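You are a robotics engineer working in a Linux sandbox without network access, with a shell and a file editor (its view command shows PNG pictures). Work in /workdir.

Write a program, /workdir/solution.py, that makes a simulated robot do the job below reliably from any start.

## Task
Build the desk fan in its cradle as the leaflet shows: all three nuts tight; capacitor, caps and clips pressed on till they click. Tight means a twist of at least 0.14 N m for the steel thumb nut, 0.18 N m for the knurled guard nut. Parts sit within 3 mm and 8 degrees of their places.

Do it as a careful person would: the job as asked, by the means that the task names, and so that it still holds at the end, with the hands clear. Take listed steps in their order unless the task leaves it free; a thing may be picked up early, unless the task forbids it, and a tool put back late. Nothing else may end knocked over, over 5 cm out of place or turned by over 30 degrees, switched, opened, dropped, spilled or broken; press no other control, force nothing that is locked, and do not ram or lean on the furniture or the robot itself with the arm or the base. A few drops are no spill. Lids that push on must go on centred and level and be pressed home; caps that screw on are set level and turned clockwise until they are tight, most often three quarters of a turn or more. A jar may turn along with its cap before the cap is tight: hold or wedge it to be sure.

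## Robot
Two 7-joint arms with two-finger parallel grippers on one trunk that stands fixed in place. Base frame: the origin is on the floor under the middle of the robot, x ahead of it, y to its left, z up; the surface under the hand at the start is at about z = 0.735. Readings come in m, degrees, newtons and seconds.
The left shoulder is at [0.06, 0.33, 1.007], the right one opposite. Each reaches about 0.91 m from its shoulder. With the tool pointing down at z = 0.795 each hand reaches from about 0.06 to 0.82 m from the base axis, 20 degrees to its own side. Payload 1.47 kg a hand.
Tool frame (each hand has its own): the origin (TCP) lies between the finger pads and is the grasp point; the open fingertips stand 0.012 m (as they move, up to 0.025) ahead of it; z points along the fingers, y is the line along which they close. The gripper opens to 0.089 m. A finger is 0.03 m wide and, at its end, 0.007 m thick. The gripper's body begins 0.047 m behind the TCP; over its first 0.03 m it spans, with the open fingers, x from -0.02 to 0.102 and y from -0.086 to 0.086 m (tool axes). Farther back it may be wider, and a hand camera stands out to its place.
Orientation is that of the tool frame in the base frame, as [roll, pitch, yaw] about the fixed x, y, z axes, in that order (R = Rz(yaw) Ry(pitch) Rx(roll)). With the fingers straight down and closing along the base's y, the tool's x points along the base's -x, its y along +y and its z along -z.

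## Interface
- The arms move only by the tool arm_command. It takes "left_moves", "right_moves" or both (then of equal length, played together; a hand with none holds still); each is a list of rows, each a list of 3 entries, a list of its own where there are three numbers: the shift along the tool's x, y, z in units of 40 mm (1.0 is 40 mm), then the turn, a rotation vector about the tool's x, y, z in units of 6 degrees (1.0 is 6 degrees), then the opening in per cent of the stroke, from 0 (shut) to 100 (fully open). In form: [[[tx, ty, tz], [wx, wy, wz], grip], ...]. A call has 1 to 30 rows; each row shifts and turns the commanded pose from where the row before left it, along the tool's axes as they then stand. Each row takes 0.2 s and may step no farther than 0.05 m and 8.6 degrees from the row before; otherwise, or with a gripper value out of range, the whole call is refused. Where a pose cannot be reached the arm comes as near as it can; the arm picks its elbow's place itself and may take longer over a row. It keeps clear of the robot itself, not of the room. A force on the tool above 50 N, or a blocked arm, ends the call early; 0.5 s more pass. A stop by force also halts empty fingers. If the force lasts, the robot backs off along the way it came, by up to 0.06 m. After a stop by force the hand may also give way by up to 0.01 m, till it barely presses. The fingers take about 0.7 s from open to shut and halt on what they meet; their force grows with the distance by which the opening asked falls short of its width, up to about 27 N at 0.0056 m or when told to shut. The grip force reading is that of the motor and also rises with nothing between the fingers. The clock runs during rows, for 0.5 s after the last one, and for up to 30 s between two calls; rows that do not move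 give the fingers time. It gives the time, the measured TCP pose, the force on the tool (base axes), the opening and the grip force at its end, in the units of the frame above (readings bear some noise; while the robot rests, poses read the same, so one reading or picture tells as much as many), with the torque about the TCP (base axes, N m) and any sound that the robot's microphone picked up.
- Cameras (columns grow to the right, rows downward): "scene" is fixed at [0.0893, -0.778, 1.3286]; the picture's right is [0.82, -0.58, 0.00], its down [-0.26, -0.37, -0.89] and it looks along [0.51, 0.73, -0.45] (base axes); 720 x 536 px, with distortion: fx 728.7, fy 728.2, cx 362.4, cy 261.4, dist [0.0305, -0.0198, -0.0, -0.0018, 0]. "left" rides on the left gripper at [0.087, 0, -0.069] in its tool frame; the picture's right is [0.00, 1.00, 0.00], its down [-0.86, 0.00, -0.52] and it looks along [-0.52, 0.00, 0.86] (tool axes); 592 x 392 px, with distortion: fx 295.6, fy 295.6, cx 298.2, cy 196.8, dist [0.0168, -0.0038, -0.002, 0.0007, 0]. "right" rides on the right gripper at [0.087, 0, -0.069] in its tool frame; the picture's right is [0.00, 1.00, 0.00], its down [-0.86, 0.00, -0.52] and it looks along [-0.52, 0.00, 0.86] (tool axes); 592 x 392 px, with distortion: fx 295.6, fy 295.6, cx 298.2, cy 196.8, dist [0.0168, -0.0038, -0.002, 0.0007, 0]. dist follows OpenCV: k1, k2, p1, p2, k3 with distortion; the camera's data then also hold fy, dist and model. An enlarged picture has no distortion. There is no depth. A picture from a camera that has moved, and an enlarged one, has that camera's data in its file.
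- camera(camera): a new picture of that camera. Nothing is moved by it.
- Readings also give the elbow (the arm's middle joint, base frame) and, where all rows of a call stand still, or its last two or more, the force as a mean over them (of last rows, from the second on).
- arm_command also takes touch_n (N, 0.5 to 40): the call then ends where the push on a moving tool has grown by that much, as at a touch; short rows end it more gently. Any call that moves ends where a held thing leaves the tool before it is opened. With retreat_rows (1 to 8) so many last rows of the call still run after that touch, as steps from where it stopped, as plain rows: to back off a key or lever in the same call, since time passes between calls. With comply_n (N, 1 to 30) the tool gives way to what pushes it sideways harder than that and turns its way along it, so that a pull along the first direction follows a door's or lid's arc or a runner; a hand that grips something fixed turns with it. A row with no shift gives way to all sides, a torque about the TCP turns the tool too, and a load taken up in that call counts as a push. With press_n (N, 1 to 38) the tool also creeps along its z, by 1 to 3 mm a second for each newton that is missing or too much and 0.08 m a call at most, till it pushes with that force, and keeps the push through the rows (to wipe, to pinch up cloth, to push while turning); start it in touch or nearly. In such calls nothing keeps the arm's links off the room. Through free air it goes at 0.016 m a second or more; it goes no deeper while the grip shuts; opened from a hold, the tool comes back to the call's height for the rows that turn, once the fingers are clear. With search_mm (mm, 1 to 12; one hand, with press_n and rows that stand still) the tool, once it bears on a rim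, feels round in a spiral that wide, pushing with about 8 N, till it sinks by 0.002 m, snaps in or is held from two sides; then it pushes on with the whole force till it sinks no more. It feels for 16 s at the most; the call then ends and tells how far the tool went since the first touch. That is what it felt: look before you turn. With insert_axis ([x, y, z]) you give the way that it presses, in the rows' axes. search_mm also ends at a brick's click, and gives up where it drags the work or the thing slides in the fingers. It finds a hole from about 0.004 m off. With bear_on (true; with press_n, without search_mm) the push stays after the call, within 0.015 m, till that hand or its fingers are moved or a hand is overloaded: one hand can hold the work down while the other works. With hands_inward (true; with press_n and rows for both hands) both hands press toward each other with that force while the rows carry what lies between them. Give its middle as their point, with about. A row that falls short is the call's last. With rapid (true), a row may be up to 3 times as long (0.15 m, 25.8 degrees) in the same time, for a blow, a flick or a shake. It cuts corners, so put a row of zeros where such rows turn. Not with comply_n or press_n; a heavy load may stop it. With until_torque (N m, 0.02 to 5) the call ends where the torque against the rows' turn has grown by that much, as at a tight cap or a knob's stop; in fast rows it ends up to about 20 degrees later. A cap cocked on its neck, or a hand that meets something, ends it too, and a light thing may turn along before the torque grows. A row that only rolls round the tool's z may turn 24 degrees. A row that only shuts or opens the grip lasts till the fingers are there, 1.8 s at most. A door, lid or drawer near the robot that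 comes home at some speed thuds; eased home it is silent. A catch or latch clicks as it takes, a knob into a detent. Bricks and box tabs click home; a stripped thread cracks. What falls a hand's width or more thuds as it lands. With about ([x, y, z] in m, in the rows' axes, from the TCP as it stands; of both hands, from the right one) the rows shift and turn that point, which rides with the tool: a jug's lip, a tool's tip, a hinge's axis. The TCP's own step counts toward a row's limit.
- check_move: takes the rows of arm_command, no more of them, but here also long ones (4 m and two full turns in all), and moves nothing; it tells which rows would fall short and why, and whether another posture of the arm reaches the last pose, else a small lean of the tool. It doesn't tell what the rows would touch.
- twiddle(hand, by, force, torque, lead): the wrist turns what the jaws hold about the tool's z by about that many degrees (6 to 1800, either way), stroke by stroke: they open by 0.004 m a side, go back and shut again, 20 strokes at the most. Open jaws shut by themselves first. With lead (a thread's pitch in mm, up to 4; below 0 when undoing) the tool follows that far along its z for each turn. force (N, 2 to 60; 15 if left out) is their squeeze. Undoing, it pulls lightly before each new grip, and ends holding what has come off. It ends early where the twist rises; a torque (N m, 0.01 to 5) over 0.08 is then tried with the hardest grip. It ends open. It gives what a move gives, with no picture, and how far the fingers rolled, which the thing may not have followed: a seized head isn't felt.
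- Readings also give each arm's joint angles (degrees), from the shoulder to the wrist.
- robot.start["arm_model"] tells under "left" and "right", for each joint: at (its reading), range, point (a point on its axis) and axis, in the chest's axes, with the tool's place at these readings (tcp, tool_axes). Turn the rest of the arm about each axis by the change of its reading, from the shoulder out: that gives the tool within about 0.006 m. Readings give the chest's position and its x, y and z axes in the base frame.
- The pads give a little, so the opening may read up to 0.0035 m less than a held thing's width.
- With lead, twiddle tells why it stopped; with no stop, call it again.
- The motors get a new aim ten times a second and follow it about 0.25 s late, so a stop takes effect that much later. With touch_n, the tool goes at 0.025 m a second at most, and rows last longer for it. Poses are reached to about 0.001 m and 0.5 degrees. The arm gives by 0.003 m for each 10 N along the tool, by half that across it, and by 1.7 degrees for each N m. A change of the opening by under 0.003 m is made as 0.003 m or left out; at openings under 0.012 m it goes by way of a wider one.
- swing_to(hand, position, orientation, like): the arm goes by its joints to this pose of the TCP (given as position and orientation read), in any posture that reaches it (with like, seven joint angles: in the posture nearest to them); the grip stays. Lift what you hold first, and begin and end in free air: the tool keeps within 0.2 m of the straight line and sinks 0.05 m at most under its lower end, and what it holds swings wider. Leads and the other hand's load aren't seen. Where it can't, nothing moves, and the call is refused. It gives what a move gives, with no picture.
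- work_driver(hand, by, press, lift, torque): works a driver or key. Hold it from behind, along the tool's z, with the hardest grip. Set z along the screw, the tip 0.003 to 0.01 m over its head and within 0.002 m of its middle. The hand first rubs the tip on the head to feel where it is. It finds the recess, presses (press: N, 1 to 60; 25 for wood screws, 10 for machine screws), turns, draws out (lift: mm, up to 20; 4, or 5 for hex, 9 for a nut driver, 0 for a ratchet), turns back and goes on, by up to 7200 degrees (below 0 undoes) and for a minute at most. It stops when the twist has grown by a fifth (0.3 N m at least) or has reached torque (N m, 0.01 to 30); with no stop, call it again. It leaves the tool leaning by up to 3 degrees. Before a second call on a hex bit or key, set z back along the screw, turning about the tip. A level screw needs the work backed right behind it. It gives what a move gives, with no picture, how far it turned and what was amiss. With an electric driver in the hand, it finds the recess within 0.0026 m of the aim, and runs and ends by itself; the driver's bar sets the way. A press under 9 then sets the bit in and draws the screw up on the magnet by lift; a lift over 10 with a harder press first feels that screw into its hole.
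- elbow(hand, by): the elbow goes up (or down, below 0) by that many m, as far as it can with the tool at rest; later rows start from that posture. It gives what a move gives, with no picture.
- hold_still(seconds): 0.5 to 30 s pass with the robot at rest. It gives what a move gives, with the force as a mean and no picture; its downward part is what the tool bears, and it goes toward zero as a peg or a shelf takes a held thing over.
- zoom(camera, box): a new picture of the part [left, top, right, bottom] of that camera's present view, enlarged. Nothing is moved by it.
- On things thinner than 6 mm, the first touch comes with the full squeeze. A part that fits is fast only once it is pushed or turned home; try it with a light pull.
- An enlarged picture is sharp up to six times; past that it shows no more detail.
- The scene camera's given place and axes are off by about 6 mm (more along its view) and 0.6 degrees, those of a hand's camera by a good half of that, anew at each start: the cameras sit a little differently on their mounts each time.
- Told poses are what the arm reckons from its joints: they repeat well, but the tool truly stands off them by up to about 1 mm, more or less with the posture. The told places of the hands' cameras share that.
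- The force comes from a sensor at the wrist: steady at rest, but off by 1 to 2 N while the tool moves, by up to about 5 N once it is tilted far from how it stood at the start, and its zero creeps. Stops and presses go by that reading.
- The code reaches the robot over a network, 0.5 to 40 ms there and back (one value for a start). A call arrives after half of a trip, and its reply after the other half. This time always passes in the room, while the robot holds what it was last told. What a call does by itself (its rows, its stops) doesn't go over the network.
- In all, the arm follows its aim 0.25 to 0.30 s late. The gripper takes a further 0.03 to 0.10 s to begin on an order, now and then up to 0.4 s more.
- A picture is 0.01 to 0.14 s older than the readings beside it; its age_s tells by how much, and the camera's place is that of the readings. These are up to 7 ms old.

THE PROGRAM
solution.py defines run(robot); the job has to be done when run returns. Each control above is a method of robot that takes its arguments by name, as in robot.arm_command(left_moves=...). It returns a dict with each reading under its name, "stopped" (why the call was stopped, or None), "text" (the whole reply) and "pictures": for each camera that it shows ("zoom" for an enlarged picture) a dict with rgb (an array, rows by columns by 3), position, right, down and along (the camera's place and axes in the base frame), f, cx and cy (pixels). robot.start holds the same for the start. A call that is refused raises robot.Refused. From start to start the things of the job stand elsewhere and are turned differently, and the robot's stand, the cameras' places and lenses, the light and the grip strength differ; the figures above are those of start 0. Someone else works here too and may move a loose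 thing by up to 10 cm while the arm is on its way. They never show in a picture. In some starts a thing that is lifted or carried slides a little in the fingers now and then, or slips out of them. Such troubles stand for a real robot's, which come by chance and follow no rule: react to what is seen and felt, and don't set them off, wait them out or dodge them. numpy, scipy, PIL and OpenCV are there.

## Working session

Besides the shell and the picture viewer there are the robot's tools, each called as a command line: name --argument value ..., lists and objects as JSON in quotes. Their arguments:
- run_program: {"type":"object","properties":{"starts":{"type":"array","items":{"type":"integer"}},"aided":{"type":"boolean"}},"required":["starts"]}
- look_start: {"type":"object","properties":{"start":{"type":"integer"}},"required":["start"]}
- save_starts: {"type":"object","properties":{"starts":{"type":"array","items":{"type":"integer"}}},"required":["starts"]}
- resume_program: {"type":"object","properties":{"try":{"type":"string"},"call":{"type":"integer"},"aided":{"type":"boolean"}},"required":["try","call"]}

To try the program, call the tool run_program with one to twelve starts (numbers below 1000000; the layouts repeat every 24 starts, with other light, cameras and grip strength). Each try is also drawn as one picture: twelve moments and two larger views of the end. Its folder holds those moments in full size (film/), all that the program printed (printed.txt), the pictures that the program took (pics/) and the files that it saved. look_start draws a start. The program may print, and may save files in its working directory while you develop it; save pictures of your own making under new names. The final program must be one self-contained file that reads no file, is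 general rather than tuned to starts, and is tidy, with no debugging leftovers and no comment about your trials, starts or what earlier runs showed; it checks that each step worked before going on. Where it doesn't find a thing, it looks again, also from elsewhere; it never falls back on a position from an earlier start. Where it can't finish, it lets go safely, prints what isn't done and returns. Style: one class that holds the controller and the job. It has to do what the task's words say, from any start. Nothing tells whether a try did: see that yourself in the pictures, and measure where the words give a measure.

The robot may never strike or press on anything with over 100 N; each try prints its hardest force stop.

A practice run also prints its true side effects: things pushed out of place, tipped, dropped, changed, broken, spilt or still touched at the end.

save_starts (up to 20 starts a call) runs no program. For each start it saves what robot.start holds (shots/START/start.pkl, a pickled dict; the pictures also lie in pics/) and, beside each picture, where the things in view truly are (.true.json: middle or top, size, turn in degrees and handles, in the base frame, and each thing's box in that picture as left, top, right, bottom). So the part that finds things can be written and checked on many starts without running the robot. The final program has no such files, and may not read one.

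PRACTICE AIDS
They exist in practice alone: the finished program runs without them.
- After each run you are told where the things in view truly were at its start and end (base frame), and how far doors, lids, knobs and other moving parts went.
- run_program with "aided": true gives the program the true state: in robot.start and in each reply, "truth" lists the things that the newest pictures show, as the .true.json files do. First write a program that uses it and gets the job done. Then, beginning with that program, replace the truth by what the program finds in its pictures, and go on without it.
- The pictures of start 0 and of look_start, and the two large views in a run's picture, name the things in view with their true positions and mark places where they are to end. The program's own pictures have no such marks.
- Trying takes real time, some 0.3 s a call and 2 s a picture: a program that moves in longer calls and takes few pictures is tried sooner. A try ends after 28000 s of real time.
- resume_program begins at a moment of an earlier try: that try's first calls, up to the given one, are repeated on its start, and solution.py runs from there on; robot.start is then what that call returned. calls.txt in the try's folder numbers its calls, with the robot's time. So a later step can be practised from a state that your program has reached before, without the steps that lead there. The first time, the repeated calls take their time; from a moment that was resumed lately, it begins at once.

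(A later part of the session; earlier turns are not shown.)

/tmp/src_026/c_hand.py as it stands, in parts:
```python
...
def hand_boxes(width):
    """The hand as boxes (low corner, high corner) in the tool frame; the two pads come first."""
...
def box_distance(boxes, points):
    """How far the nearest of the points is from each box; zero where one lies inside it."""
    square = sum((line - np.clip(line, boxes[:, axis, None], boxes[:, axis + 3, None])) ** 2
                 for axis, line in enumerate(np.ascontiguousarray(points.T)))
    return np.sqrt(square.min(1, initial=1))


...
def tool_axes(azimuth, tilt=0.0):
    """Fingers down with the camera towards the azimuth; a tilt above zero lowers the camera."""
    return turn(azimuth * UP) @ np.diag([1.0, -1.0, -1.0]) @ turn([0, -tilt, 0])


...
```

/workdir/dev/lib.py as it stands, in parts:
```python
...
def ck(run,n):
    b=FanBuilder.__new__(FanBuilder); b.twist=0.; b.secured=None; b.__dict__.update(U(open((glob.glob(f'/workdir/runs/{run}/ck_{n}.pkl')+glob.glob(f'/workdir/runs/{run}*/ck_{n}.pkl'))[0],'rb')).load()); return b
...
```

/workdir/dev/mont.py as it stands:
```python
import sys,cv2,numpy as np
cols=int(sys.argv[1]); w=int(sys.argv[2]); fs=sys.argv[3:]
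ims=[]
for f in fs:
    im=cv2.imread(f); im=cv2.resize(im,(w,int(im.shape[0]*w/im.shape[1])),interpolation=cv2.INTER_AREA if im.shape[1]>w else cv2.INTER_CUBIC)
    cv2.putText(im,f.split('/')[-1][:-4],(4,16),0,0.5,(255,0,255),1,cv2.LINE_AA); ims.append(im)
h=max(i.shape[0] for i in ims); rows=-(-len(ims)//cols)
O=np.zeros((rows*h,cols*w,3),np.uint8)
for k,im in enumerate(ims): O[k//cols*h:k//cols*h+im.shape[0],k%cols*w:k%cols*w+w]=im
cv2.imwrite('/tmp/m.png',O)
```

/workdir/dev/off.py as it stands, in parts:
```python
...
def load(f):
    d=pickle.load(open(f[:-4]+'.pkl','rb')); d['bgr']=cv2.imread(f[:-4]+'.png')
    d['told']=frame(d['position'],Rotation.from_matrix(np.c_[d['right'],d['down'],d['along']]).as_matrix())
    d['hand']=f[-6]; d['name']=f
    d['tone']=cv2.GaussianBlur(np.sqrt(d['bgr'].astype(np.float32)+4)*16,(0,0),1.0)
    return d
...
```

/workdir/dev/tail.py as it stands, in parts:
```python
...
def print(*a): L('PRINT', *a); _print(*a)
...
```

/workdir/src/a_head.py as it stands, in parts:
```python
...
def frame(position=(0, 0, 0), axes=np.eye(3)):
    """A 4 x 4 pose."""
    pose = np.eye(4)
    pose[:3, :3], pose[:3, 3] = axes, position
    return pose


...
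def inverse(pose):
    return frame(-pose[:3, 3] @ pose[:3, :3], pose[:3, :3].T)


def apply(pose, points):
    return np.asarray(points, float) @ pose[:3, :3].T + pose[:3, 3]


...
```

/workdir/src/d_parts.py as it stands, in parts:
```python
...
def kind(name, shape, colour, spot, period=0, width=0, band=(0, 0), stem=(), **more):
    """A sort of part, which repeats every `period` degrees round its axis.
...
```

View /tmp/m.png

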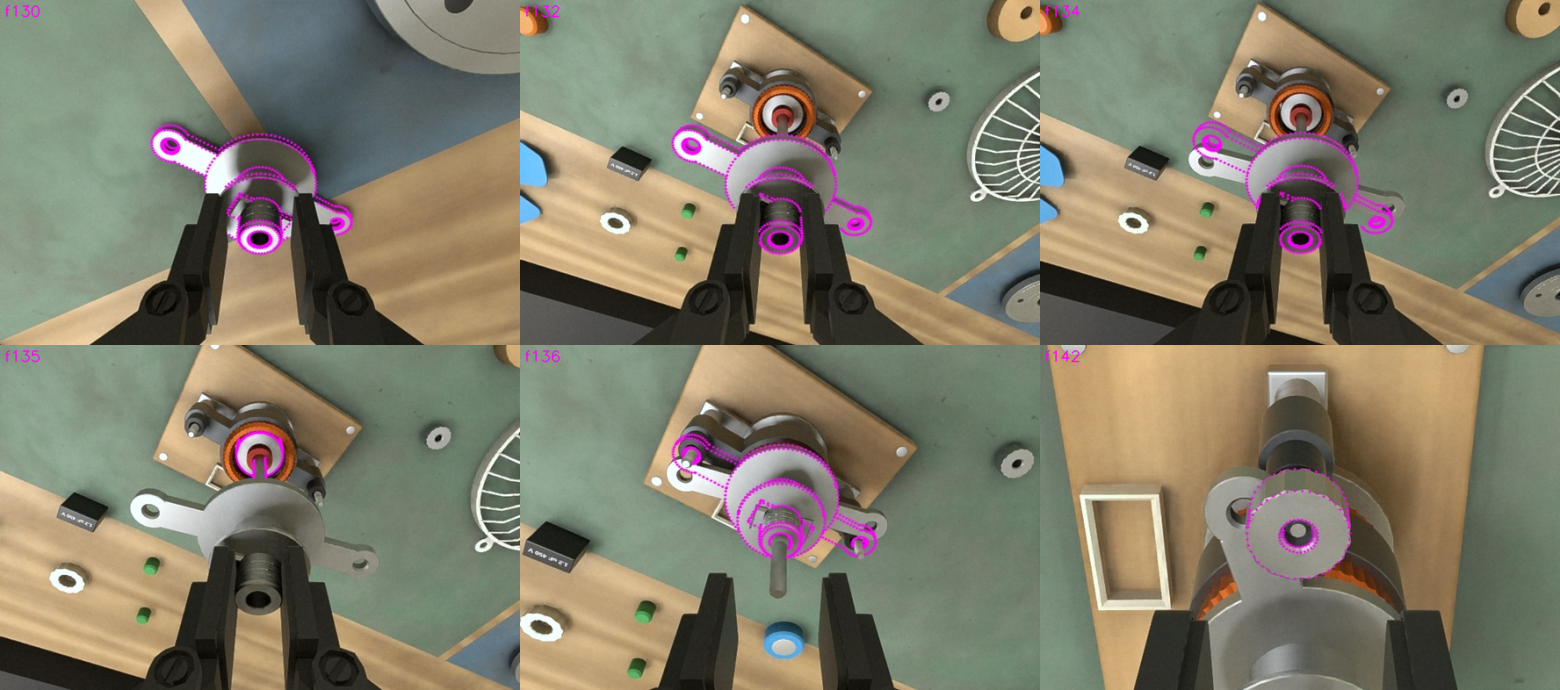

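```bash
cd /workdir; N=75 dev/ls 027_start29 "STEP 15 " | cut -c1-175
```

```text
STEP 15 front guard clock 991.40 real 1701
 fit105 measure_twist rear guard sup 0.47 col 0.01 d [1. -0.3 2.3] [-0. -0. 1.6] at [-0.3 -1. 98.3] slant 0.00
 fit106 measure_twist rear guard sup 0.46 col 0.01 d [1. -0.3 2.3] [-0. -0. 1.1] at [-0.3 -1. 98.3] slant 0.00
 fit107 measure_twist rear guard sup 0.56 col 0.01 d [1. -0.3 2.3] [-0. -0. 2.8] at [-0.3 -1. 98.3] slant 0.00
 fit108 measure_twist rear guard sup 0.56 col 0.01 d [1. -0.3 2.3] [-0. -0. -0.1] at [-0.3 -1. 98.3] slant 0.00
 fit109 measure_twist rear guard sup 0.48 col 0.01 d [1. -0.3 2.3] [-0. -0. 0.] at [-0.3 -1. 98.3] slant 0.00
 fit110 measure_twist rear guard sup 0.46 col 0.01 d [1. -0.3 2.4] [-0. -0. 0.2] at [-0.3 -1. 98.4] slant 0.00
 fit111 measure_twist rear guard sup 0.45 col 0.01 d [1. -0.3 2.3] [-0. -0. 0.2] at [-0.3 -1. 98.3] slant 0.00
 take front guard [695.3 -326.6 753.3] (right, 2.0, 0, 0, 29.500000000000004, open, 36, az, -28, 60)
 fit112 take front guard sup 0.57 col 0.76 d [-1.1 1.1 0.5] [-0. -0. -0.1] at [-267.8 -104.5 1.2] slant 0.00
 fit113 take front guard sup 0.49 col 0.32 d [0.2 -0.3 0.8] [-0. -0. -0.2] at [-268.1 -104.8 2. ] slant 0.00
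 fit114 weigh_up front guard sup 0.49 col 0.33 d [-0.6 0.5 0.1] [-0.1 0. 0.1] at [-268.1 -105.4 21.9] slant 0.15
 fit115 weigh_up front guard sup 0.47 col 0.40 d [0.1 -0.1 0.1] [-0. -0.1 -0. ] at [-0.2 0.1 166.4] slant 0.18
 fit116 sight rear guard sup 0.45 col 0.29 d [0.7 0. 1.6] [-0. 0. 0.2] at [0. -0.7 97.6] slant 0.00
 #542 r 9 {touch_n: 6} t 1050.90 [590.5 -58.1 913.8] F [-0.8, -0.8, 1.0] T -0.11 az 61 j3 31 w 27.60 26.60 row 9: TOUCH 
 insert 19s height 125.70
 fit117 fit_part front guard sup 0.47 col 0.88 d [0.5 -0.4 2.1] [-0.1 -0.1 0. ] at [-0.4 -0.5 127.4] slant 0.12
STEP 16 clip clock 1053.50 real 1760
 take clip [435. -33.1 741.2] (right, 3.8, 0, 8, 4.0, open, 24, az, 75, 90)
 fit118 take clip sup 0.37 col 1.00 d [0.2 -0.8 0.1] [-0. 0. 0.] at [23.6 154.7 0.1] slant 0.00
 fit119 take clip sup 0.43 col 0.60 d [-0. -0.6 0.1] [-0. 0. 0.] at [22.9 154.7 0.2] slant 0.00
 fit120 weigh_up clip sup 0.53 col 0.00 d [-0.1 -0.1 -0.2] [-0. -0.5 0. ] at [22.8 154.6 20.7] slant 0.44
 fit121 weigh_up clip sup 0.09 col 0.00 d [0. -0.1 0. ] [-0. -0. 0.] at [95.3 0.1 155.6] slant 0.15
 fit122 sight rear guard sup 0.31 col 0.00 d [1.1 -1.2 0.4] [0. -0. 0.3] at [-1.2 -1.1 96.4] slant 0.00
 #561 r 5 {touch_n: 6} t 1075.10 [591. 45.9 897. ] F [-0.1, -0.7, 1.1] T -0.02 az 90 j3 7 w 10.50 24.00 row 5: TOUCH 
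 #562 r 2 {press_n: 8, search_mm: 3} t 1093.20 [596.8 44.6 888.5] F [0.2, -1.0, 2.1] T -0.02 az 89 j3 8 w 10.10 24.00 row 2: SANK 
 insert 103s height 127.43
 #563 r 5 {press_n: 10} t 1094.80 [597.2 46.9 886.5] F [0.2, 1.3, 7.7] T -0.02 az 89 j3 8 w 10.10 24.50 
 #564 r 5 {press_n: 15} t 1096.40 [597.8 48.2 884.5] F [0.2, 2.7, 13.3] T -0.05 az 89 j3 8 w 10.10 24.40 
 #565 r 5 {press_n: 20} t 1098.00 [597.9 48.4 884.2] F [-3.0, 0.4, 19.8] T -0.07 az 89 j3 8 w 10.10 24.80 
 #566 r 5 {press_n: 26} t 1099.60 [598. 48.8 883.9] F [-6.6, -2.1, 26.8] T -0.11 az 89 j3 8 w 10.10 24.40 
 #567 r 5 {press_n: 32} t 1101.10 [598.2 48.9 883.6] F [-9.1, -3.8, 32.0] T -0.14 az 89 j3 8 w 10.10 24.30 
PRINT Setback: the clip did not click.
 fit123 weigh_up clip sup 0.10 col 0.00 d [-0. -1. -0.] [-0.1 0. 0.2] at [76.2 140.5 12.5] slant 0.69
 #571 r 6 {touch_n: 3} t 1108.60 [450.7 27.7 759.2] F [-0.1, -0.6, 0.3] T -0.02 az 89 j3 10 w 10.10 24.60 
 fit124 set_down clip sup 0.14 col 1.00 d [-1.3 3.6 -0.1] [-0. -0. -0.] at [80.2 141. 0. ] slant 0.62
PRINT Setback: the clip did not stay as it was set down.
 fit125 missing badge cap sup 0.54 col 0.88 d [3.1 -1.7 0.4] [-0. -0. -0.] at [-114.9 -24.9 0.4] slant 0.00
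 fit126 missing badge cap sup 0.50 col 0.80 d [2.1 -2.5 0.4] [-0. 0. 0.] at [-115.7 -23.9 0.4] slant 0.00
 fit127 missing clip sup 0.47 col 1.00 d [1.6 -0.5 0.1] [-0. -0. -0.] at [-14.5 115.2 0.1] slant 0.00
 fit128 missing clip sup 0.47 col 1.00 d [1.1 -1.6 0.1] [-0. -0. 0.] at [-15.6 115.7 0.2] slant 0.00
 fit129 missing clip sup 0.48 col 1.00 d [0. -1.1 0. ] [-0. 0. 0.] at [-15.1 116.8 0.1] slant 0.00
 fit130 missing clip sup 0.46 col 1.00 d [0.9 -0.2 -0. ] [0. 0. -0.] at [-14.2 116. -0. ] slant 0.00
 fit131 missing clip sup 0.46 col 1.00 d [1.5 0.2 0.1] [-0. -0. -0.] at [-13.7 115.3 0.1] slant 0.00
 hunt1 clip 5 13s 0.59 [80. 141. 9.] s90
 hunt2 clip 5 6s 0.44 [80. 141. 9.] s90
 RETRIEVE clip (array([80., 141., 9.]), 90, 0.44) TRUE {}
 plan_relay 6s clip (array([444.4, 14.4]), 90)
 take clip [449. 22.8 742.1] (right, 4.6, 0, 0, -5.1, open, 26, az, 90, 135)
 fit132 take clip sup 0.27 col 1.00 d [-0.3 -0.6 -0. ] [-0. -0. -0.4] at [79.8 149.2 8.8] slant 90.00
 fit133 take clip sup 0.38 col 1.00 d [0.4 -0.7 -0.1] [0. 0. -0.] at [79.1 148.7 8.6] slant 90.00
 fit134 weigh_up clip sup 0.25 col 0.80 d [0.1 -0.2 -0.1] [-0. -0. 0.1] at [78.1 148.2 29.4] slant 89.91
 fit135 weigh_up clip sup 0.45 col 0.87 d [0. -0.1 -3.8] [0.1 0.7 0.3] at [82.1 148.1 33.2] slant 90.03
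 fit136 weigh_up clip sup 0.45 col 0.87 d [0.1 -0.1 -3.6] [0. 0.7 0.3] at [82.1 148. 33.2] slant 89.98
 fit137 weigh_up clip sup 0.45 col 0.67 d [-0. -0.1 -4. ] [0.1 0.8 0.3] at [82. 148.1 33.1] slant 90.02
 fit138 weigh_up clip sup 0.42 col 1.00 d [0.1 0.2 -0. ] [0. -0. 0.] at [72. 145.6 20.7] slant 89.79
 #614 r 6 {touch_n: 3} t 1201.80 [451. 18.1 760.2] F [-0.6, -0.2, 0.4] T -0.02 az 135 j3 3 w 14.70 26.50 row 6: TOUCH 
 fit139 set_down clip sup 0.26 col 1.00 d [1.6 -2.4 -0. ] [-0. 0. -0.] at [70.2 144.4 7.1] slant 90.00
 plan_relay 2s clip (array([450., 20.]), 0)
 take clip [451.1 18.3 740.3] (left, 20.4, -48, -4, -9.000000000000002, open, 19, az, 45, -60)
PRINT Setback: the left hand did not get where it was sent.
 plan_relay 2s clip (array([450., 20.]), 0)
 take clip [451.1 18.3 740.3] (left, 20.1, -48, -4, -9.000000000000002, open, 19, az, 45, -60)
PRINT Setback: the left hand did not get where it was sent.
 plan_relay 2s clip (array([450., 20.]), 0)
 take clip [451.1 18.3 740.3] (left, 20.1, -48, -4, -9.000000000000002, open, 19, az, 45, -60)
PRINT Setback: the left hand did not get where it was sent.
 plan_relay 2s clip (array([450., 20.]), 0)
 take clip [451.1 18.3 740.3] (left, 20.1, -48, -4, -9.000000000000002, open, 19, az, 45, -60)
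PRINT Setback: the left hand did not get where it was sent.
 plan_relay 2s clip (array([450., 20.]), 0)
 take clip [451.1 18.3 740.3] (left, 20.1, -48, -4, -9.000000000000002, open, 19, az, 45, -60)
PRINT Setback: the left hand did not get where it was sent.
 plan_relay 2s clip (array([450., 20.]), 0)
 take clip [451.1 18.3 740.3] (left, 20.1, -48, -4, -9.000000000000002, open, 19, az, 45, -60)
```

```bash
cd /workdir/runs/027_start29; python3 ../../dev/mont.py 3 520 f119.jpg f120.jpg f121.jpg f122.jpg f123.jpg f124.jpg; ALL=1 N=14 ../../dev/ls 027_start29 "fit119" "fit121" | cut -c1-150;  ALL=1 N=22 ../../dev/ls 027_start29 "fit139" | cut -c1-200; grep -h -m3 "fit12[01]" log.txt >/dev/null; grep -n "#55[5-9]" log.txt | cut -c1-250
```

```text
 fit119 take clip sup 0.43 col 0.60 d [-0. -0.6 0.1] [-0. 0. 0.] at [22.9 154.7 0.2] slant 0.00
 #553 r 1 t 1065.30 [437.8 -25.9 761.2] F [-0.4, -0.8, 0.7] T -0.02 az 75 j3 7 w 14.70 27.30 
 #554 r 4 t 1066.70 [437.6 -26.2 781.6] F [-0.4, -0.8, 0.4] T -0.03 az 75 j3 7 w 14.70 27.30 
 fit120 weigh_up clip sup 0.53 col 0.00 d [-0.1 -0.1 -0.2] [-0. -0.5 0. ] at [22.8 154.6 20.7] slant 0.44
 #556 r 17 t 1070.70 [590.1 46.7 916.3] F [-0.2, -0.8, 0.3] T -0.03 az 90 j3 7 w 10.50 23.80 
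 fit121 weigh_up clip sup 0.09 col 0.00 d [0. -0.1 0. ] [-0. -0. 0.] at [95.3 0.1 155.6] slant 0.15
 fit139 set_down clip sup 0.26 col 1.00 d [1.6 -2.4 -0. ] [-0. 0. -0.] at [70.2 144.4 7.1] slant 90.00
 plan_relay 2s clip (array([450., 20.]), 0)
 take clip [451.1 18.3 740.3] (left, 20.4, -48, -4, -9.000000000000002, open, 19, az, 45, -60)
 #618 r 30 t 1212.80 [406. -466.7 1041.1] F [-0.6, -0.3, 0.2] T -0.01 az 14 j3 -20 w 88.90 0.00 
 #619 r 5 t 1214.30 [401.2 -520.3 1057.6] F [-0.4, -0.2, 0.2] T -0.02 az 0 j3 -23 w 88.90 0.00 
 #620 swing r 0 t 1215.70 [400.2 -519.4 1058.4] F [-0.6, -0.3, 0.3] T -0.02 az 0 j3 0 w 88.90 0.10 
 #621 l 30 t 1222.70 [461.8 27. 860.3] F [1.0, -0.3, -1.3] T -0.13 az 45 j3 28 w 38.80 0.10 
 #622 l 3 t 1223.80 [465.7 25.8 833.9] F [-12.0, 6.4, 34.9] T 0.17 az 40 j3 28 w 40.30 4.40 
 #623 l 3 t 1225.00 [471.1 24.2 905.2] F [0.9, 0.1, -1.3] T -0.10 az 45 j3 27 w 38.80 0.10 
 #624 swing l 0 t 1226.30 [465.9 25.8 923.7] F [0.8, -0.7, -1.4] T -0.14 az 40 j3 1 w 38.80 0.10 
 #625 l 6 t 1228.10 [463.5 24.8 834.5] F [-13.1, 6.5, 31.3] T 0.08 az 41 j3 2 w 39.50 1.30 
PRINT Setback: the left hand did not get where it was sent.
 #626 l 5 t 1229.70 [464.8 24.4 867.4] F [1.1, -0.3, -1.2] T -0.14 az 45 j3 2 w 38.80 0.00 
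 plan_relay 2s clip (array([450., 20.]), 0)
 take clip [451.1 18.3 740.3] (left, 20.1, -48, -4, -9.000000000000002, open, 19, az, 45, -60)
 #627 l 8 t 1233.80 [463. 25.2 834.1] F [-11.2, 6.1, 29.1] T 0.11 az 41 j3 3 w 39.90 2.50 
 #628 l 3 t 1235.10 [467.6 23.2 901.2] F [1.1, -0.5, -1.3] T -0.16 az 45 j3 2 w 38.80 0.00 
 #629 swing l 0 t 1236.00 [462.9 25.1 916.7] F [1.2, -0.5, -1.4] T -0.16 az 41 j3 2 w 38.80 0.10 
 #630 l 5 t 1237.50 [463.2 24.9 834.4] F [-13.2, 7.2, 31.2] T 0.18 az 41 j3 3 w 39.50 1.90 
PRINT Setback: the left hand did not get where it was sent.
 #631 l 5 t 1239.10 [464.6 24.9 867.7] F [1.1, -0.5, -1.5] T -0.15 az 45 j3 3 w 38.80 0.10 
 plan_relay 2s clip (array([450., 20.]), 0)
604:    #556 arm_c r 17  t 1070.70 [590.1  46.7 916.3] F [-0.2, -0.8, 0.3] T -0.03 az 90 j3 7 w 10.50 23.80  
607:    #559 arm_c r 1  t 1072.10 [590.6  45.7 913.4] F [0.0, -0.8, 0.6] T -0.01 az 90 j3 7 w 10.50 24.70  
```

View /tmp/m.png

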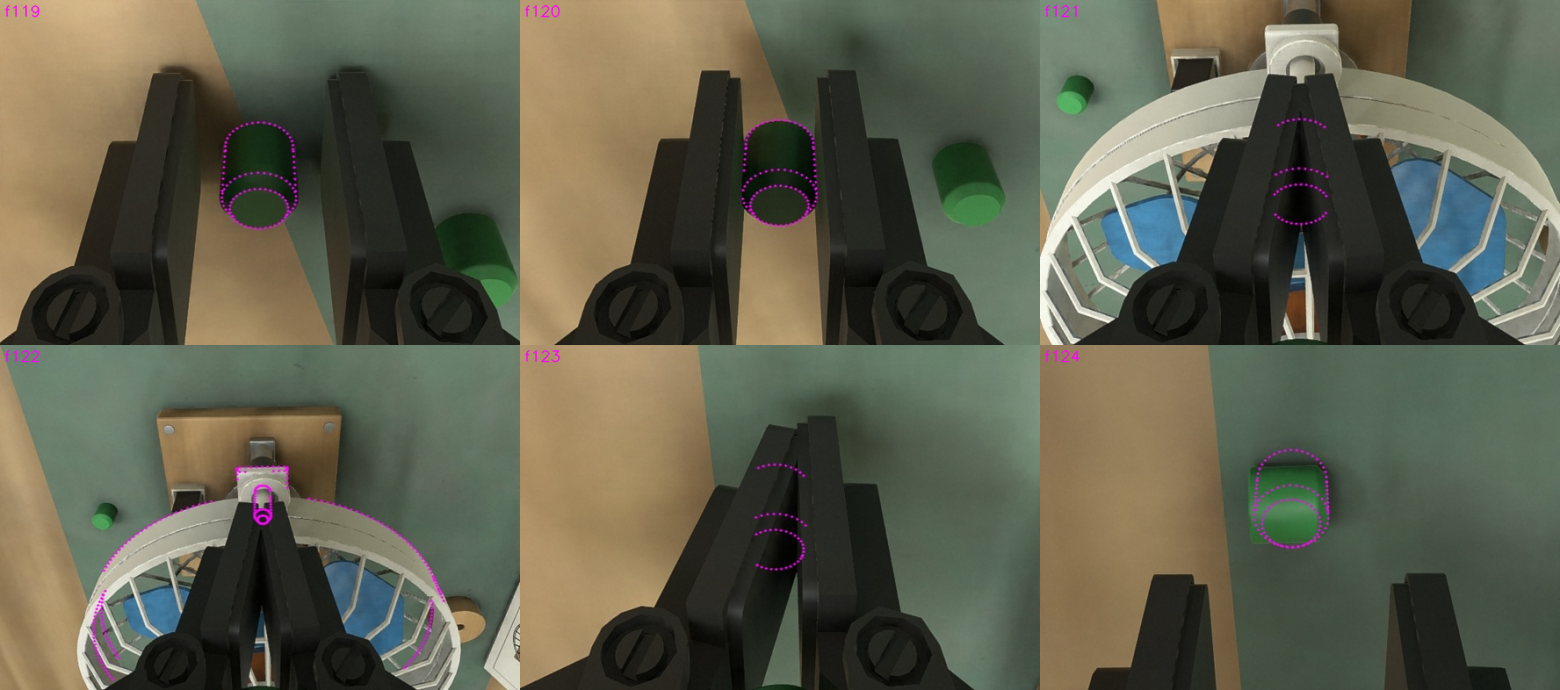

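```bash
cd /workdir; sed -n 30,80p dev/lib.py; tail -12 runs/027_start29/calls.txt | cut -c1-200; ls runs/027_start29/film; grep -n "#622" runs/027_start29/log.txt | cut -c1-300
```

```text
        b=sc(x,s)
        for it in range(6):
            moved=False
            for k in x:
                if k in fix: continue
                for d in (s,-s):
                    y={**x,k:x[k]+d}; v=sc(y,s)
                    if v>b+1e-4: x,b,moved=y,v,True; break
            if not moved: break
    print(round(b,2),', '.join(f'{k}={v:.1f}' for k,v in x.items())); return x
def crop(p,k,T,name,z=3):
    draw(p,[(k.shape,T)],'/tmp/t.png',z); im=cv2.imread('/tmp/t.png'); u=(project(p,apply(T,k.shape.middle))*z).astype(int)
    im=cv2.copyMakeBorder(im,400,400,400,400,0); cv2.imwrite(name,im[u[1]+175:u[1]+625,u[0]+175:u[0]+625])
KINDS={k.name:k for k in LOOSE+[CRADLE]}
def fake(s,upto=None):
    b=FanBuilder(Record(start=pickle.load(open(f'/workdir/shots/{s}/start.pkl','rb'))))
    b.things=[Record(kind=KINDS[n],pose=T,seated=n=='cradle',ready=False,score=.5) for n,T in pickle.load(open(f'/workdir/dev/things{s}.pkl','rb'))]; b.cradle=b.things[0]; return b
class U(pickle.Unpickler):
    def persistent_load(s,n): return KINDS[n]
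def loadfit(run,n):
    d=Record(**U(open((glob.glob(f'/workdir/runs/{run}/f{n:03d}.pkl')+glob.glob(f'/workdir/runs/{run}*/f{n:03d}.pkl'))[0],'rb')).load()); p=d.pic=Record(**d.pic)
    p.rgb=p.rgb.astype('f4'); p.tone=cv2.GaussianBlur(16*np.sqrt(p.rgb+4),(0,0),1.0); p.slopes=None; p.masks={}; return d
def ck(run,n):
    b=FanBuilder.__new__(FanBuilder); b.twist=0.; b.secured=None; b.__dict__.update(U(open((glob.glob(f'/workdir/runs/{run}/ck_{n}.pkl')+glob.glob(f'/workdir/runs/{run}*/ck_{n}.pkl'))[0],'rb')).load()); return b
def loadsurvey(run,n):
    d=U(open(f'/workdir/runs/{run}/survey{n}.pkl','rb')).load(); P=[]
    for q in d['pics']:
        p=Record(**q); p.rgb=p.rgb.astype('f4'); p.tone=cv2.GaussianBlur(16*np.sqrt(p.rgb+4),(0,0),1.0); p.slopes=None; p.masks={}; P.append(p)
    return d['things'],P
def ortho(P,cr,name,k=1.0):
    xs=np.arange(-700,700,1/k); ys=np.arange(-380,420,1/k)
    g=np.stack(np.meshgrid(xs,ys),-1); g=np.concatenate([g*[-1,1],np.zeros(g.shape[:2]+(1,))],-1)*MM
    W=apply(cr,g); im=np.zeros(g.shape,'f4'); best=np.full(g.shape[:2],1e9)
    for p in P:
        u=project(p,W); ok=np.all((u>2)&(u<p.size-3),-1); d=np.linalg.norm(W-p.pose[:3,3],axis=-1); m=ok&(d<best)
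        im[m]=sample(p.rgb,u)[m]; best[m]=d[m]
    im=im[:,:,::-1].astype('u1').copy()
    for x0,x1,y0,y1,_,_ in NEIGHBOURS: cv2.rectangle(im,(int((700-x0)*k),int((y0+380)*k)),(int((700-x1)*k),int((y1+380)*k)),(0,0,255),1)
    for x in range(-600,700,100): cv2.putText(im,str(x),(int((700-x)*k)-10,12),0,.4,(0,255,255))
    for y in range(-300,420,100): cv2.putText(im,str(y),(0,int((y+380)*k)),0,.4,(0,255,255))
    cv2.imwrite(name,im)
def repic(q):
    p=Record(**q); p.rgb=p.rgb.astype('f4'); p.tone=cv2.GaussianBlur(16*np.sqrt(p.rgb+4),(0,0),1.0); p.slopes=None; p.masks={}; return p
def loadhunt(run,n):
    d=Record(**U(open(f'/workdir/runs/{run}/hunt{n}.pkl','rb')).load()); d.pics=[repic(q) for q in d.pics]
    b=ck(run+'/',0); b.things=d.things; b.cradle=d.things[0]; d.b=b; return d
def rel(b,p): return (apply(inverse(b.cradle.pose),p)*1000).round()
643 1262.8 s arm_command
644 1263.7 s swing_to
645 1265.3 s arm_command
646 1266.9 s arm_command
647 1270.9 s arm_command
648 1272.1 s arm_command
649 1273.0 s swing_to
650 1274.6 s arm_command
651 1276.1 s arm_command
652 1282.7 s arm_command
653 1283.5 s arm_command
654 1284.9 s swing_to
00_0s.png
01_63s.png
02_91s.png
03_168s.png
04_214s.png
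05_311s.png
06_386s.png
07_538s.png
08_669s.png
09_923s.png
10_1093s.png
11_1285s.png
680:    #622 arm_c l 3  t 1223.80 [465.7  25.8 833.9] F [-12.0, 6.4, 34.9] T 0.17 az 40 j3 28 w 40.30 4.40  
```

View /workdir/runs/027_start29/film.png

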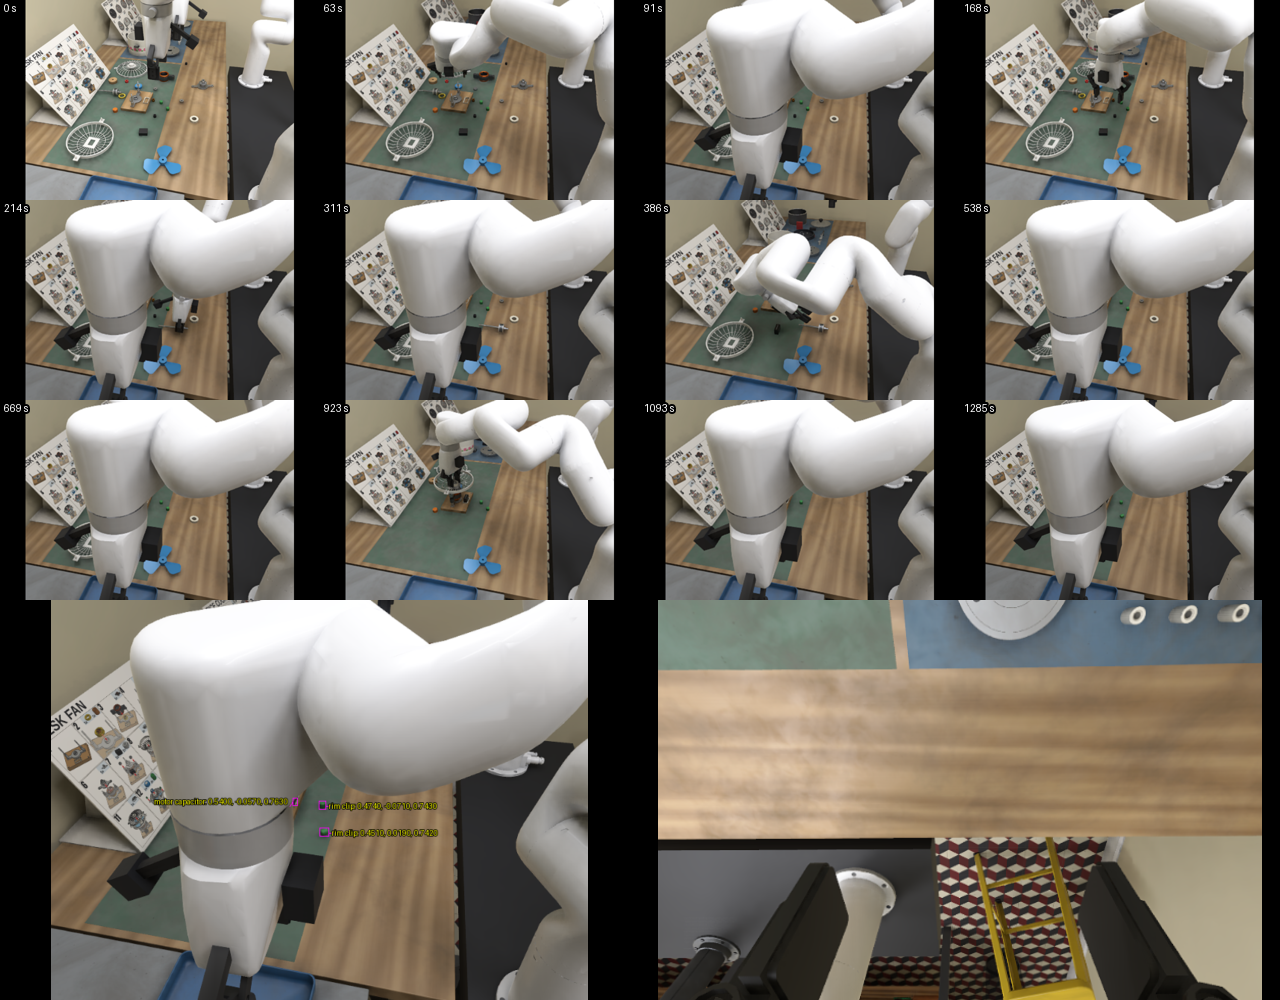

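```bash
cd /workdir; export OMP_NUM_THREADS=1; cat > /tmp/a.py <<'E'
exec(open('/workdir/dev/lib.py').read())
b=ck('027_start29',16); 
for az in (45,40):
    tool=frame((.4657,.0258,.8339),tool_axes(az,-48)); print(tool[:3,2])
    for t in b.things:
        if not t.seated: continue
        P=apply(inverse(tool)@t.pose,t.kind.shape.skin); d=box_distance(hand_boxes(.0388),P)
        if d.min()<.02:
            k=d.argmin(); bx=hand_boxes(.0388)[k]; q=P[np.linalg.norm(P-np.clip(P,bx[:3],bx[3:]),axis=1).argmin()]
            print(az,t.kind.name,(d*1000).round(),k,q*1000,apply(tool,q)*1000)
E
python3 /tmp/a.py; python3 - <<'E'
import pickle
s=pickle.load(open('/workdir/shots/0/start.pkl','rb'))
E
grep -n "^62[0-6] " runs/027_start29/calls.txt
```

```text
[ 0.53  0.53 -0.67]
45 rear guard [ 82.  36.  89.  32.  83.  27.  86.  16.  88.   7.  27.  60.  84.  88. 105.  90.] 9 [  5.1   76.34 -30.75] [505.93 -41.92 858.26]
45 front guard [82. 38. 90. 34. 83. 27. 85. 16. 87.  5. 23. 55. 83. 81. 96. 84.] 9 [ 11.53  74.02 -33.02] [506.15 -38.43 864.56]
[ 0.57  0.48 -0.67]
40 rear guard [ 80.  35.  88.  32.  83.  28.  86.  19.  89.  12.  31.  66.  90.  89. 105.  93.] 9 [  9.6   77.74 -25.75] [505.93 -41.92 858.26]
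40 front guard [81. 38. 90. 35. 82. 28. 86. 19. 89. 10. 26. 61. 89. 81. 96. 87.] 9 [ 12.89  78.84 -31.51] [505.05 -44.1  864.56]
620:620 1215.7 s swing_to
621:621 1222.7 s arm_command
622:622 1223.8 s arm_command
623:623 1225.0 s arm_command
624:624 1226.3 s swing_to
625:625 1228.1 s arm_command
626:626 1229.7 s arm_command
```

```bash
cd /workdir; N=40 dev/ls 027_start54 "STEP 8 " | cut -c1-175; dev/ls 027_start54 "STEP 5 " "hunt1" | cut -c1-175; grep -E "calibrate|take_stock" runs/027_start54/log.txt | cut -c1-900
```

```text
STEP 8 nut clock 677.90 real 1121
 take nut [726.1 -39.4 743.4] (right, 3.7, -12, 0, 2.0, open, 30, az, 30, 60)
 fit100 take nut sup 0.53 col 1.00 d [0. -0.1 0.1] [-0. 0. -0.] at [-83.7 -85.2 0.1] slant 0.00
 fit101 take nut sup 0.52 col 0.53 d [-0.1 0. 0.2] [0. 0. -0.] at [-83.7 -85. 0.3] slant 0.00
 #341 r 1 t 699.60 [721.2 -42.5 771.8] F [0.2, 0.7, 0.5] T 0.00 az 30 j3 18 w 0.00 22.60 row 1: the held thing left the tool 
PRINT Setback: the fingers did not close on the nut.
 fit102 missing wooden stand sup 0.68 col 1.00 d [-3.5 -0.5 -0.3] [-0. -0. 0.] at [-135.3 -163.1 -0.4] slant 0.00
 fit103 missing wooden stand sup 0.62 col 1.00 d [-1.5 -1.2 -0. ] [-0. -0. 0.] at [-135.9 -165.1 -0.1] slant 0.00
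 fit104 missing wooden stand sup 0.63 col 1.00 d [0.1 0. 0. ] [-0. -0. -0.] at [-134.7 -166.6 -0.1] slant 0.00
 fit105 missing wooden stand sup 0.66 col 1.00 d [-1.4 -0.3 -0. ] [-0. -0. 0.] at [-135.1 -165.1 -0.1] slant 0.00
 fit106 missing wooden stand sup 0.66 col 1.00 d [-3. -2.6 -0.3] [0. -0. 0.] at [-137.4 -163.6 -0.4] slant 0.00
 fit107 missing badge cap sup 0.54 col 1.00 d [-3.5 -0.5 -0.2] [-0. -0. 0.] at [-170. -104.1 -0.2] slant 0.00
 fit108 missing badge cap sup 0.45 col 1.00 d [-1.5 -1.3 0. ] [-0. 0. 0.] at [-170.9 -106.2 -0. ] slant 0.00
 fit109 missing badge cap sup 0.56 col 1.00 d [-0.1 -0.2 0.1] [-0. 0. 0.] at [-169.8 -107.6 0.1] slant 0.00
 fit110 missing badge cap sup 0.53 col 1.00 d [-1.3 -0.5 0. ] [-0. 0. 0.] at [-170.1 -106.3 -0. ] slant 0.00
 fit111 missing badge cap sup 0.54 col 1.00 d [-2.9 -2.7 -0.1] [0. -0. -0.] at [-172.3 -104.7 -0.1] slant 0.00
 fit112 missing spinner cap sup 0.54 col 1.00 d [-1.3 -0.9 0.1] [-0. 0. -0.] at [-205.2 72.3 0.3] slant 0.00
 fit113 missing clip sup 0.53 col 1.00 d [0.5 1. -0. ] [0. 0. -0.] at [96. 125.5 -0. ] slant 0.00
 hunt3 nut 5 7s 0.60 [-9. -27. 144.] s96; 0.41 [-58. -77. 6.] s180; 0.38 [-24. -1. 161.] s96
 hunt4 nut 5 6s 0.35 [-59. -77. 5.] s180
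 hunt5 nut 5 3s 0.27 [-35. -4. 86.] s86; 0.26 [47. -0. 86.] s2; 0.15 [-2. -14. 135.] s92
 hunt6 nut 5 4s 0.23 [-0. -0. 125.] s70; 0.19 [49. -1. 85.] s3; 0.14 [-11. -6. 151.] s64
 hunt7 nut 16 5s 0.71 [-59. -78. 6.] s0; 0.43 [-502. -212. 10.] s90; 0.31 [-520. -212. 8.] s83
 hunt8 nut 3 2s 0.16 [-475. -217. 10.] s90; 0.11 [-505. -230. 17.] s93; 0.09 [-492. -200. 10.] s90
 hunt9 nut 3 1s 0.16 [-519. -194. 10.] s90; 0.15 [-482. -216. 10.] s90; 0.13 [-496. -230. 10.] s90
 hunt10 nut 16 7s 0.68 [-59. -77. 6.] s0; 0.42 [-413. -141. 10.] s90; 0.34 [-513. -213. 10.] s90
 hunt11 nut 4 3s 0.17 [-418. -118. 10.] s90; 0.13 [-401. -154. 10.] s90; 0.12 [-405. -135. 10.] s90
 RETRIEVE nut (array([-59., -77., 5.]), 180, 0.35) TRUE {}
 plan_relay 22s nut None
 plan_relay 15s nut None
 plan_relay 16s nut None
 plan_relay 22s nut None
PRINT Setback: there is no room to take the nut.
 fit114 missing wooden stand sup 0.67 col 1.00 d [-3.7 -0.3 -0.3] [0. -0. 0.] at [-135.1 -162.9 -0.4] slant 0.00
 fit115 missing wooden stand sup 0.61 col 1.00 d [-1.5 -1.3 0. ] [-0. -0. 0.] at [-136. -165.1 -0.1] slant 0.00
 fit116 missing wooden stand sup 0.64 col 1.00 d [0.2 -0.2 0. ] [-0. -0. -0.] at [-135. -166.8 -0.1] slant 0.00
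 fit117 missing wooden stand sup 0.66 col 1.00 d [-1.2 -0.5 -0.1] [-0. -0. 0.] at [-135.2 -165.3 -0.2] slant 0.00
 fit118 missing wooden stand sup 0.65 col 1.00 d [-2.9 -2.9 -0.3] [0. -0. 0.] at [-137.7 -163.6 -0.4] slant 0.00
 fit119 missing badge cap sup 0.53 col 1.00 d [-3.6 -0.3 -0.2] [-0. -0. 0.] at [-169.9 -104. -0.3] slant 0.00
 fit120 missing badge cap sup 0.47 col 1.00 d [-1.5 -1.5 0.1] [-0. -0. 0.] at [-171.1 -106.2 0. ] slant 0.00
STEP 5 spacer sleeve clock 510.00 real 904
 take spacer sleeve [810.3 61.7 743.4] (left, 6.7, -24, 4, 2.0, open, 23, az, -15, -30)
 fit74 take spacer sleeve sup 0.43 col 1.00 d [-0.3 -0.2 0.1] [0. -0. -0.] at [17.1 -169.2 0.1] slant 0.00
 #254 l 4 {touch_n: 6} t 531.20 [803.9 63.1 766. ] F [0.5, 0.2, -0.1] T -0.02 az -15 j3 10 w 22.10 0.10 row 4: TOUCH 
PRINT Setback: the fingers met something on the way to the spacer sleeve.
 fit75 missing wooden stand sup 0.68 col 1.00 d [-1. -1.8 0.1] [0. -0. 0.] at [-136.5 -165.6 -0. ] slant 0.00
 fit76 missing wooden stand sup 0.67 col 1.00 d [-1.1 -1. 0. ] [-0. -0. 0.] at [-135.8 -165.5 -0.1] slant 0.00
 fit77 missing wooden stand sup 0.67 col 1.00 d [-0.1 -0.8 -0.1] [-0. -0. 0.] at [-135.5 -166.4 -0.2] slant 0.00
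 fit78 missing badge cap sup 0.56 col 1.00 d [-1.1 -1.2 0.1] [-0. 0. 0.] at [-170.7 -106.6 0.1] slant 0.00
 fit79 missing nut sup 0.51 col 1.00 d [-0.9 -1.3 0. ] [-0. 0. -0.] at [-85. -84.2 0.1] slant 0.00
 fit80 missing nut sup 0.61 col 1.00 d [-1. -0.8 0. ] [0. -0. 0.] at [-84.5 -84.2 0. ] slant 0.00
 fit81 missing nut sup 0.55 col 1.00 d [-0.1 -0.7 -0. ] [-0. 0. -0.] at [-84.4 -85. -0. ] slant 0.00
 hunt1 spacer sleeve 3 5s 0.58 [17. -170. 7.] s0; 0.41 [143. -98. 24.] s58; 0.39 [151. -104. 15.] s48
  fit1 calibrate cradle sup 0.58 col 1.00 d [-3.2 -3.9 -2.5] [ 0. -0.  0.] at [-3.9  3.2 -2.5] slant 0.00
  fit2 calibrate cradle sup 0.58 col 1.00 d [ 0. -0. -0.] [ 0. -0. -0.] at [-3.9  3.2 -2.5] slant 0.00
  calibrate 45s left [640.7  44.8 734.7] 90.05 [ 1.2 -2.4  4.3] [-0.52, 0.31, 0.08]
  fit3 calibrate cradle sup 0.66 col 1.00 d [-2.8 -5.   2.9] [ 0.  0. -0.] at [-5.   2.9  2.9] slant 0.00
  fit4 calibrate cradle sup 0.66 col 1.00 d [0. 0. 0.] [ 0.  0. -0.] at [-5.   2.8  2.9] slant 0.00
  calibrate 26s right [641.   43.7 740.1] 89.98 [2.8 4.1 5.1] [-0.12, -0.1, -0.0]
  take_stock 154s rear guard 0.66 [725. 296.] 0; front guard 0.52 [ 722. -254.] 0; propeller 0.65 [410. 280.] 0; stator 0.58 [ 356. -227.] 0; end bell 0.58 [433.  -7.] 0; wooden stand 0.65 [807. -90.] 0; badge cap 0.49 [ 749. -125.] 0; guard nut 0.58 [425. 114.] 0; oil wick ring 0.65 [784. -54.] 0; spinner cap 0.48 [718.  59.] 0; thrust collar 0.63 [ 488. -177.] 0; guard clip 0.52 [515. 139.] 0; guard clip 0.48 [550.  46.] 0; rotor 0.52 [565. 117.] 0; bronze bush 0.67 [510. 189.] 0; thumb nut 0.65 [ 567. -262.] 0; thumb nut 0.65 [726. -39.] 0; capacitor 0.50 [713. 111.] 90; spacer sleeve 0.56 [810.  62.] 0; spacer sleeve 0.51 [591. -85.] 0
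```

```bash
cd /workdir; for r in runs/02[1-7]_*; do echo -n "$(basename $r) "; grep -E "^  calibrate" $r/log.txt | sed -E 's/  calibrate [0-9]+s (.)[a-z]+ \[ *[-0-9.]+ +[-0-9.]+ +([0-9.]+) *\] [0-9.]+/\1 \2/' | tr '\n' ' ' | sed 's/  */ /g'; echo; done; cd runs/027_start54;  python3 ../../dev/mont.py 3 520 f074.jpg f100.jpg f101.jpg f002.jpg f004.jpg f114.jpg
```

```text
021_start1 l 735. [-0.3 -0.6 -4.7] [0.25, 0.26, 0.03] r 735.4 [-4.1 2.4 -3.2] [-0.34, 0.11, -0.0] 
021_start4 l 733.9 [-1.5 -0.6 -2.6] [0.37, -0.02, -0.05] r 735.2 [-3.1 -3. 2.8] [0.23, 0.35, 0.18] 
021_start5 l 733.2 [ 0.7 -1.1 1.2] [0.31, -0.2, 0.04] r 734.2 [-3.5 1.2 4.9] [-0.14, 0.12, -0.17] 
021_start8 l 736.3 [4.5 2.9 1. ] [-0.12, 0.64, 0.0] r 737. [-1. -1.4 2.3] [-0.25, 0.04, 0.0] 
022_start11 l 734.2 [-0.1 0.6 4.1] [-0.33, 0.32, 0.27] r 734.4 [ 1.9 -1.7 -0.4] [0.03, -0.07, -0.07] 
022_start12 l 733.8 [-2. -0.2 -3.3] [-0.05, -0.34, 0.01] r 734.5 [-2.5 -0.8 3.2] [0.24, 0.07, -0.35] 
022_start3 l 734. [-1.9 1.5 -2.8] [-0.26, 0.24, 0.24] r 733.8 [-1.7 -1. 1.1] [0.0, 0.07, 0.01] 
022_start5 l 733.5 [ 0.9 -0.8 0.9] [0.32, -0.22, 0.07] r 734.1 [-3.6 1.1 5.1] [-0.16, 0.14, -0.19] 
023_start27 l 734. [ 3.5 3.7 -10.1] [0.16, 0.02, -0.11] r 735.8 [-3.1 2.3 0.4] [0.02, 0.34, -0.01] 
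023_start34 l 733.1 [-1.6 -0.8 3.1] [-0.37, 0.22, 0.01] r 734.3 [-2.1 1.9 -4.2] [-0.1, 0.08, 0.01] 
023_start35 l 734.4 [ 0.3 -2.2 1.1] [-0.1, 0.0, 0.01] r 734. [2.2 3.7 0.5] [0.09, 0.18, 0.26] 
023_start36 l 737.1 [ 2. -1.2 1.7] [0.26, 0.1, 0.0] r 734.6 [-0.7 2.6 7.7] [0.55, 0.1, 0.24] 
024_start1 
025_start26 l 734. [ 0.5 -2.5 -3.1] [0.31, 0.04, -0.19] r 736.7 [-0.4 -2.5 0.9] [-0.09, 0.51, 0.0] 
025_start30 l 734.4 [-2.8 -1.7 -1.1] [-0.14, 0.28, 0.29] r 736.7 [1.4 2.2 5. ] [-0.04, -0.04, -0.02] 
025_start33 l 734.4 [-0.8 -1.5 0.2] [-0.27, 0.2, -0.14] r 734.6 [ 2.3 -0.8 1.7] [0.14, 0.15, 0.22] 
025_start37 l 733.9 [-3.7 2.3 -5. ] [-0.02, -0.12, -0.08] r 734. [0. 0.1 0.2] [-0.12, 0.21, -0.16] 
026_start38 l 733.2 [ 0.6 -1.1 6.3] [0.06, 0.01, -0.04] r 735. [-0. 0. -1.7] [-0.39, -0.0, -0.15] 
026_start39 l 733.4 [-4.3 -1.9 -6.3] [0.2, 0.13, -0.06] r 736.4 [-2. -0.3 6.1] [0.16, 0.05, 0.01] 
026_start41 l 733.8 [-0.9 2.2 -1.2] [0.1, -0.04, 0.09] r 733.9 [-2.4 -0.1 7.1] [-0.01, 0.12, -0.09] 
026_start42 l 734.2 [ 0.1 -0.3 -2.7] [0.11, -0.03, 0.14] r 734.4 [ 2.7 -0.2 3.8] [-0.11, 0.06, 0.13] 
027_start28 l 734. [-0.1 3.7 -0.3] [-0.2, 0.15, 0.26] r 734.6 [1.3 1.2 2.8] [-0.23, 0.01, -0.06] 
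027_start29 l 733.6 [ 0.1 -5.5 1.7] [-0.19, -0.51, 0.2] r 732.9 [ 0.7 -1.3 3.3] [-0.1, -0.32, 0.32] 
027_start31 l 735.6 [-1.8 -1.5 -0.5] [0.31, 0.14, -0.02] r 734.1 [1.1 0.8 4.3] [0.07, 0.3, -0.14] 
027_start43 l 733.3 [-0.7 -1.6 -7.2] [0.02, -0.16, 0.28] r 734.3 [-0. -2.8 3.2] [-0.22, 0.07, -0.1] 
027_start44 l 735.5 [-1. -3. -1.6] [-0.03, 0.47, 0.11] r 734.8 [0.2 0.3 1.3] [0.03, 0.48, -0.03] 
027_start45 l 733.4 [-2.1 0.7 1.8] [0.17, 0.13, 0.25] r 735.4 [ 3.1 4.2 -9.6] [-0.07, -0.16, -0.32] 
027_start46 l 733.9 [-2.2 0.7 0.3] [-0.14, -0.47, 0.33] r 734.4 [ 0.6 0.9 -4.3] [-0.0, 0.29, 0.02] 
027_start54 l 734.7 [ 1.2 -2.4 4.3] [-0.52, 0.31, 0.08] r 740.1 [2.8 4.1 5.1] [-0.12, -0.1, -0.0] 
```

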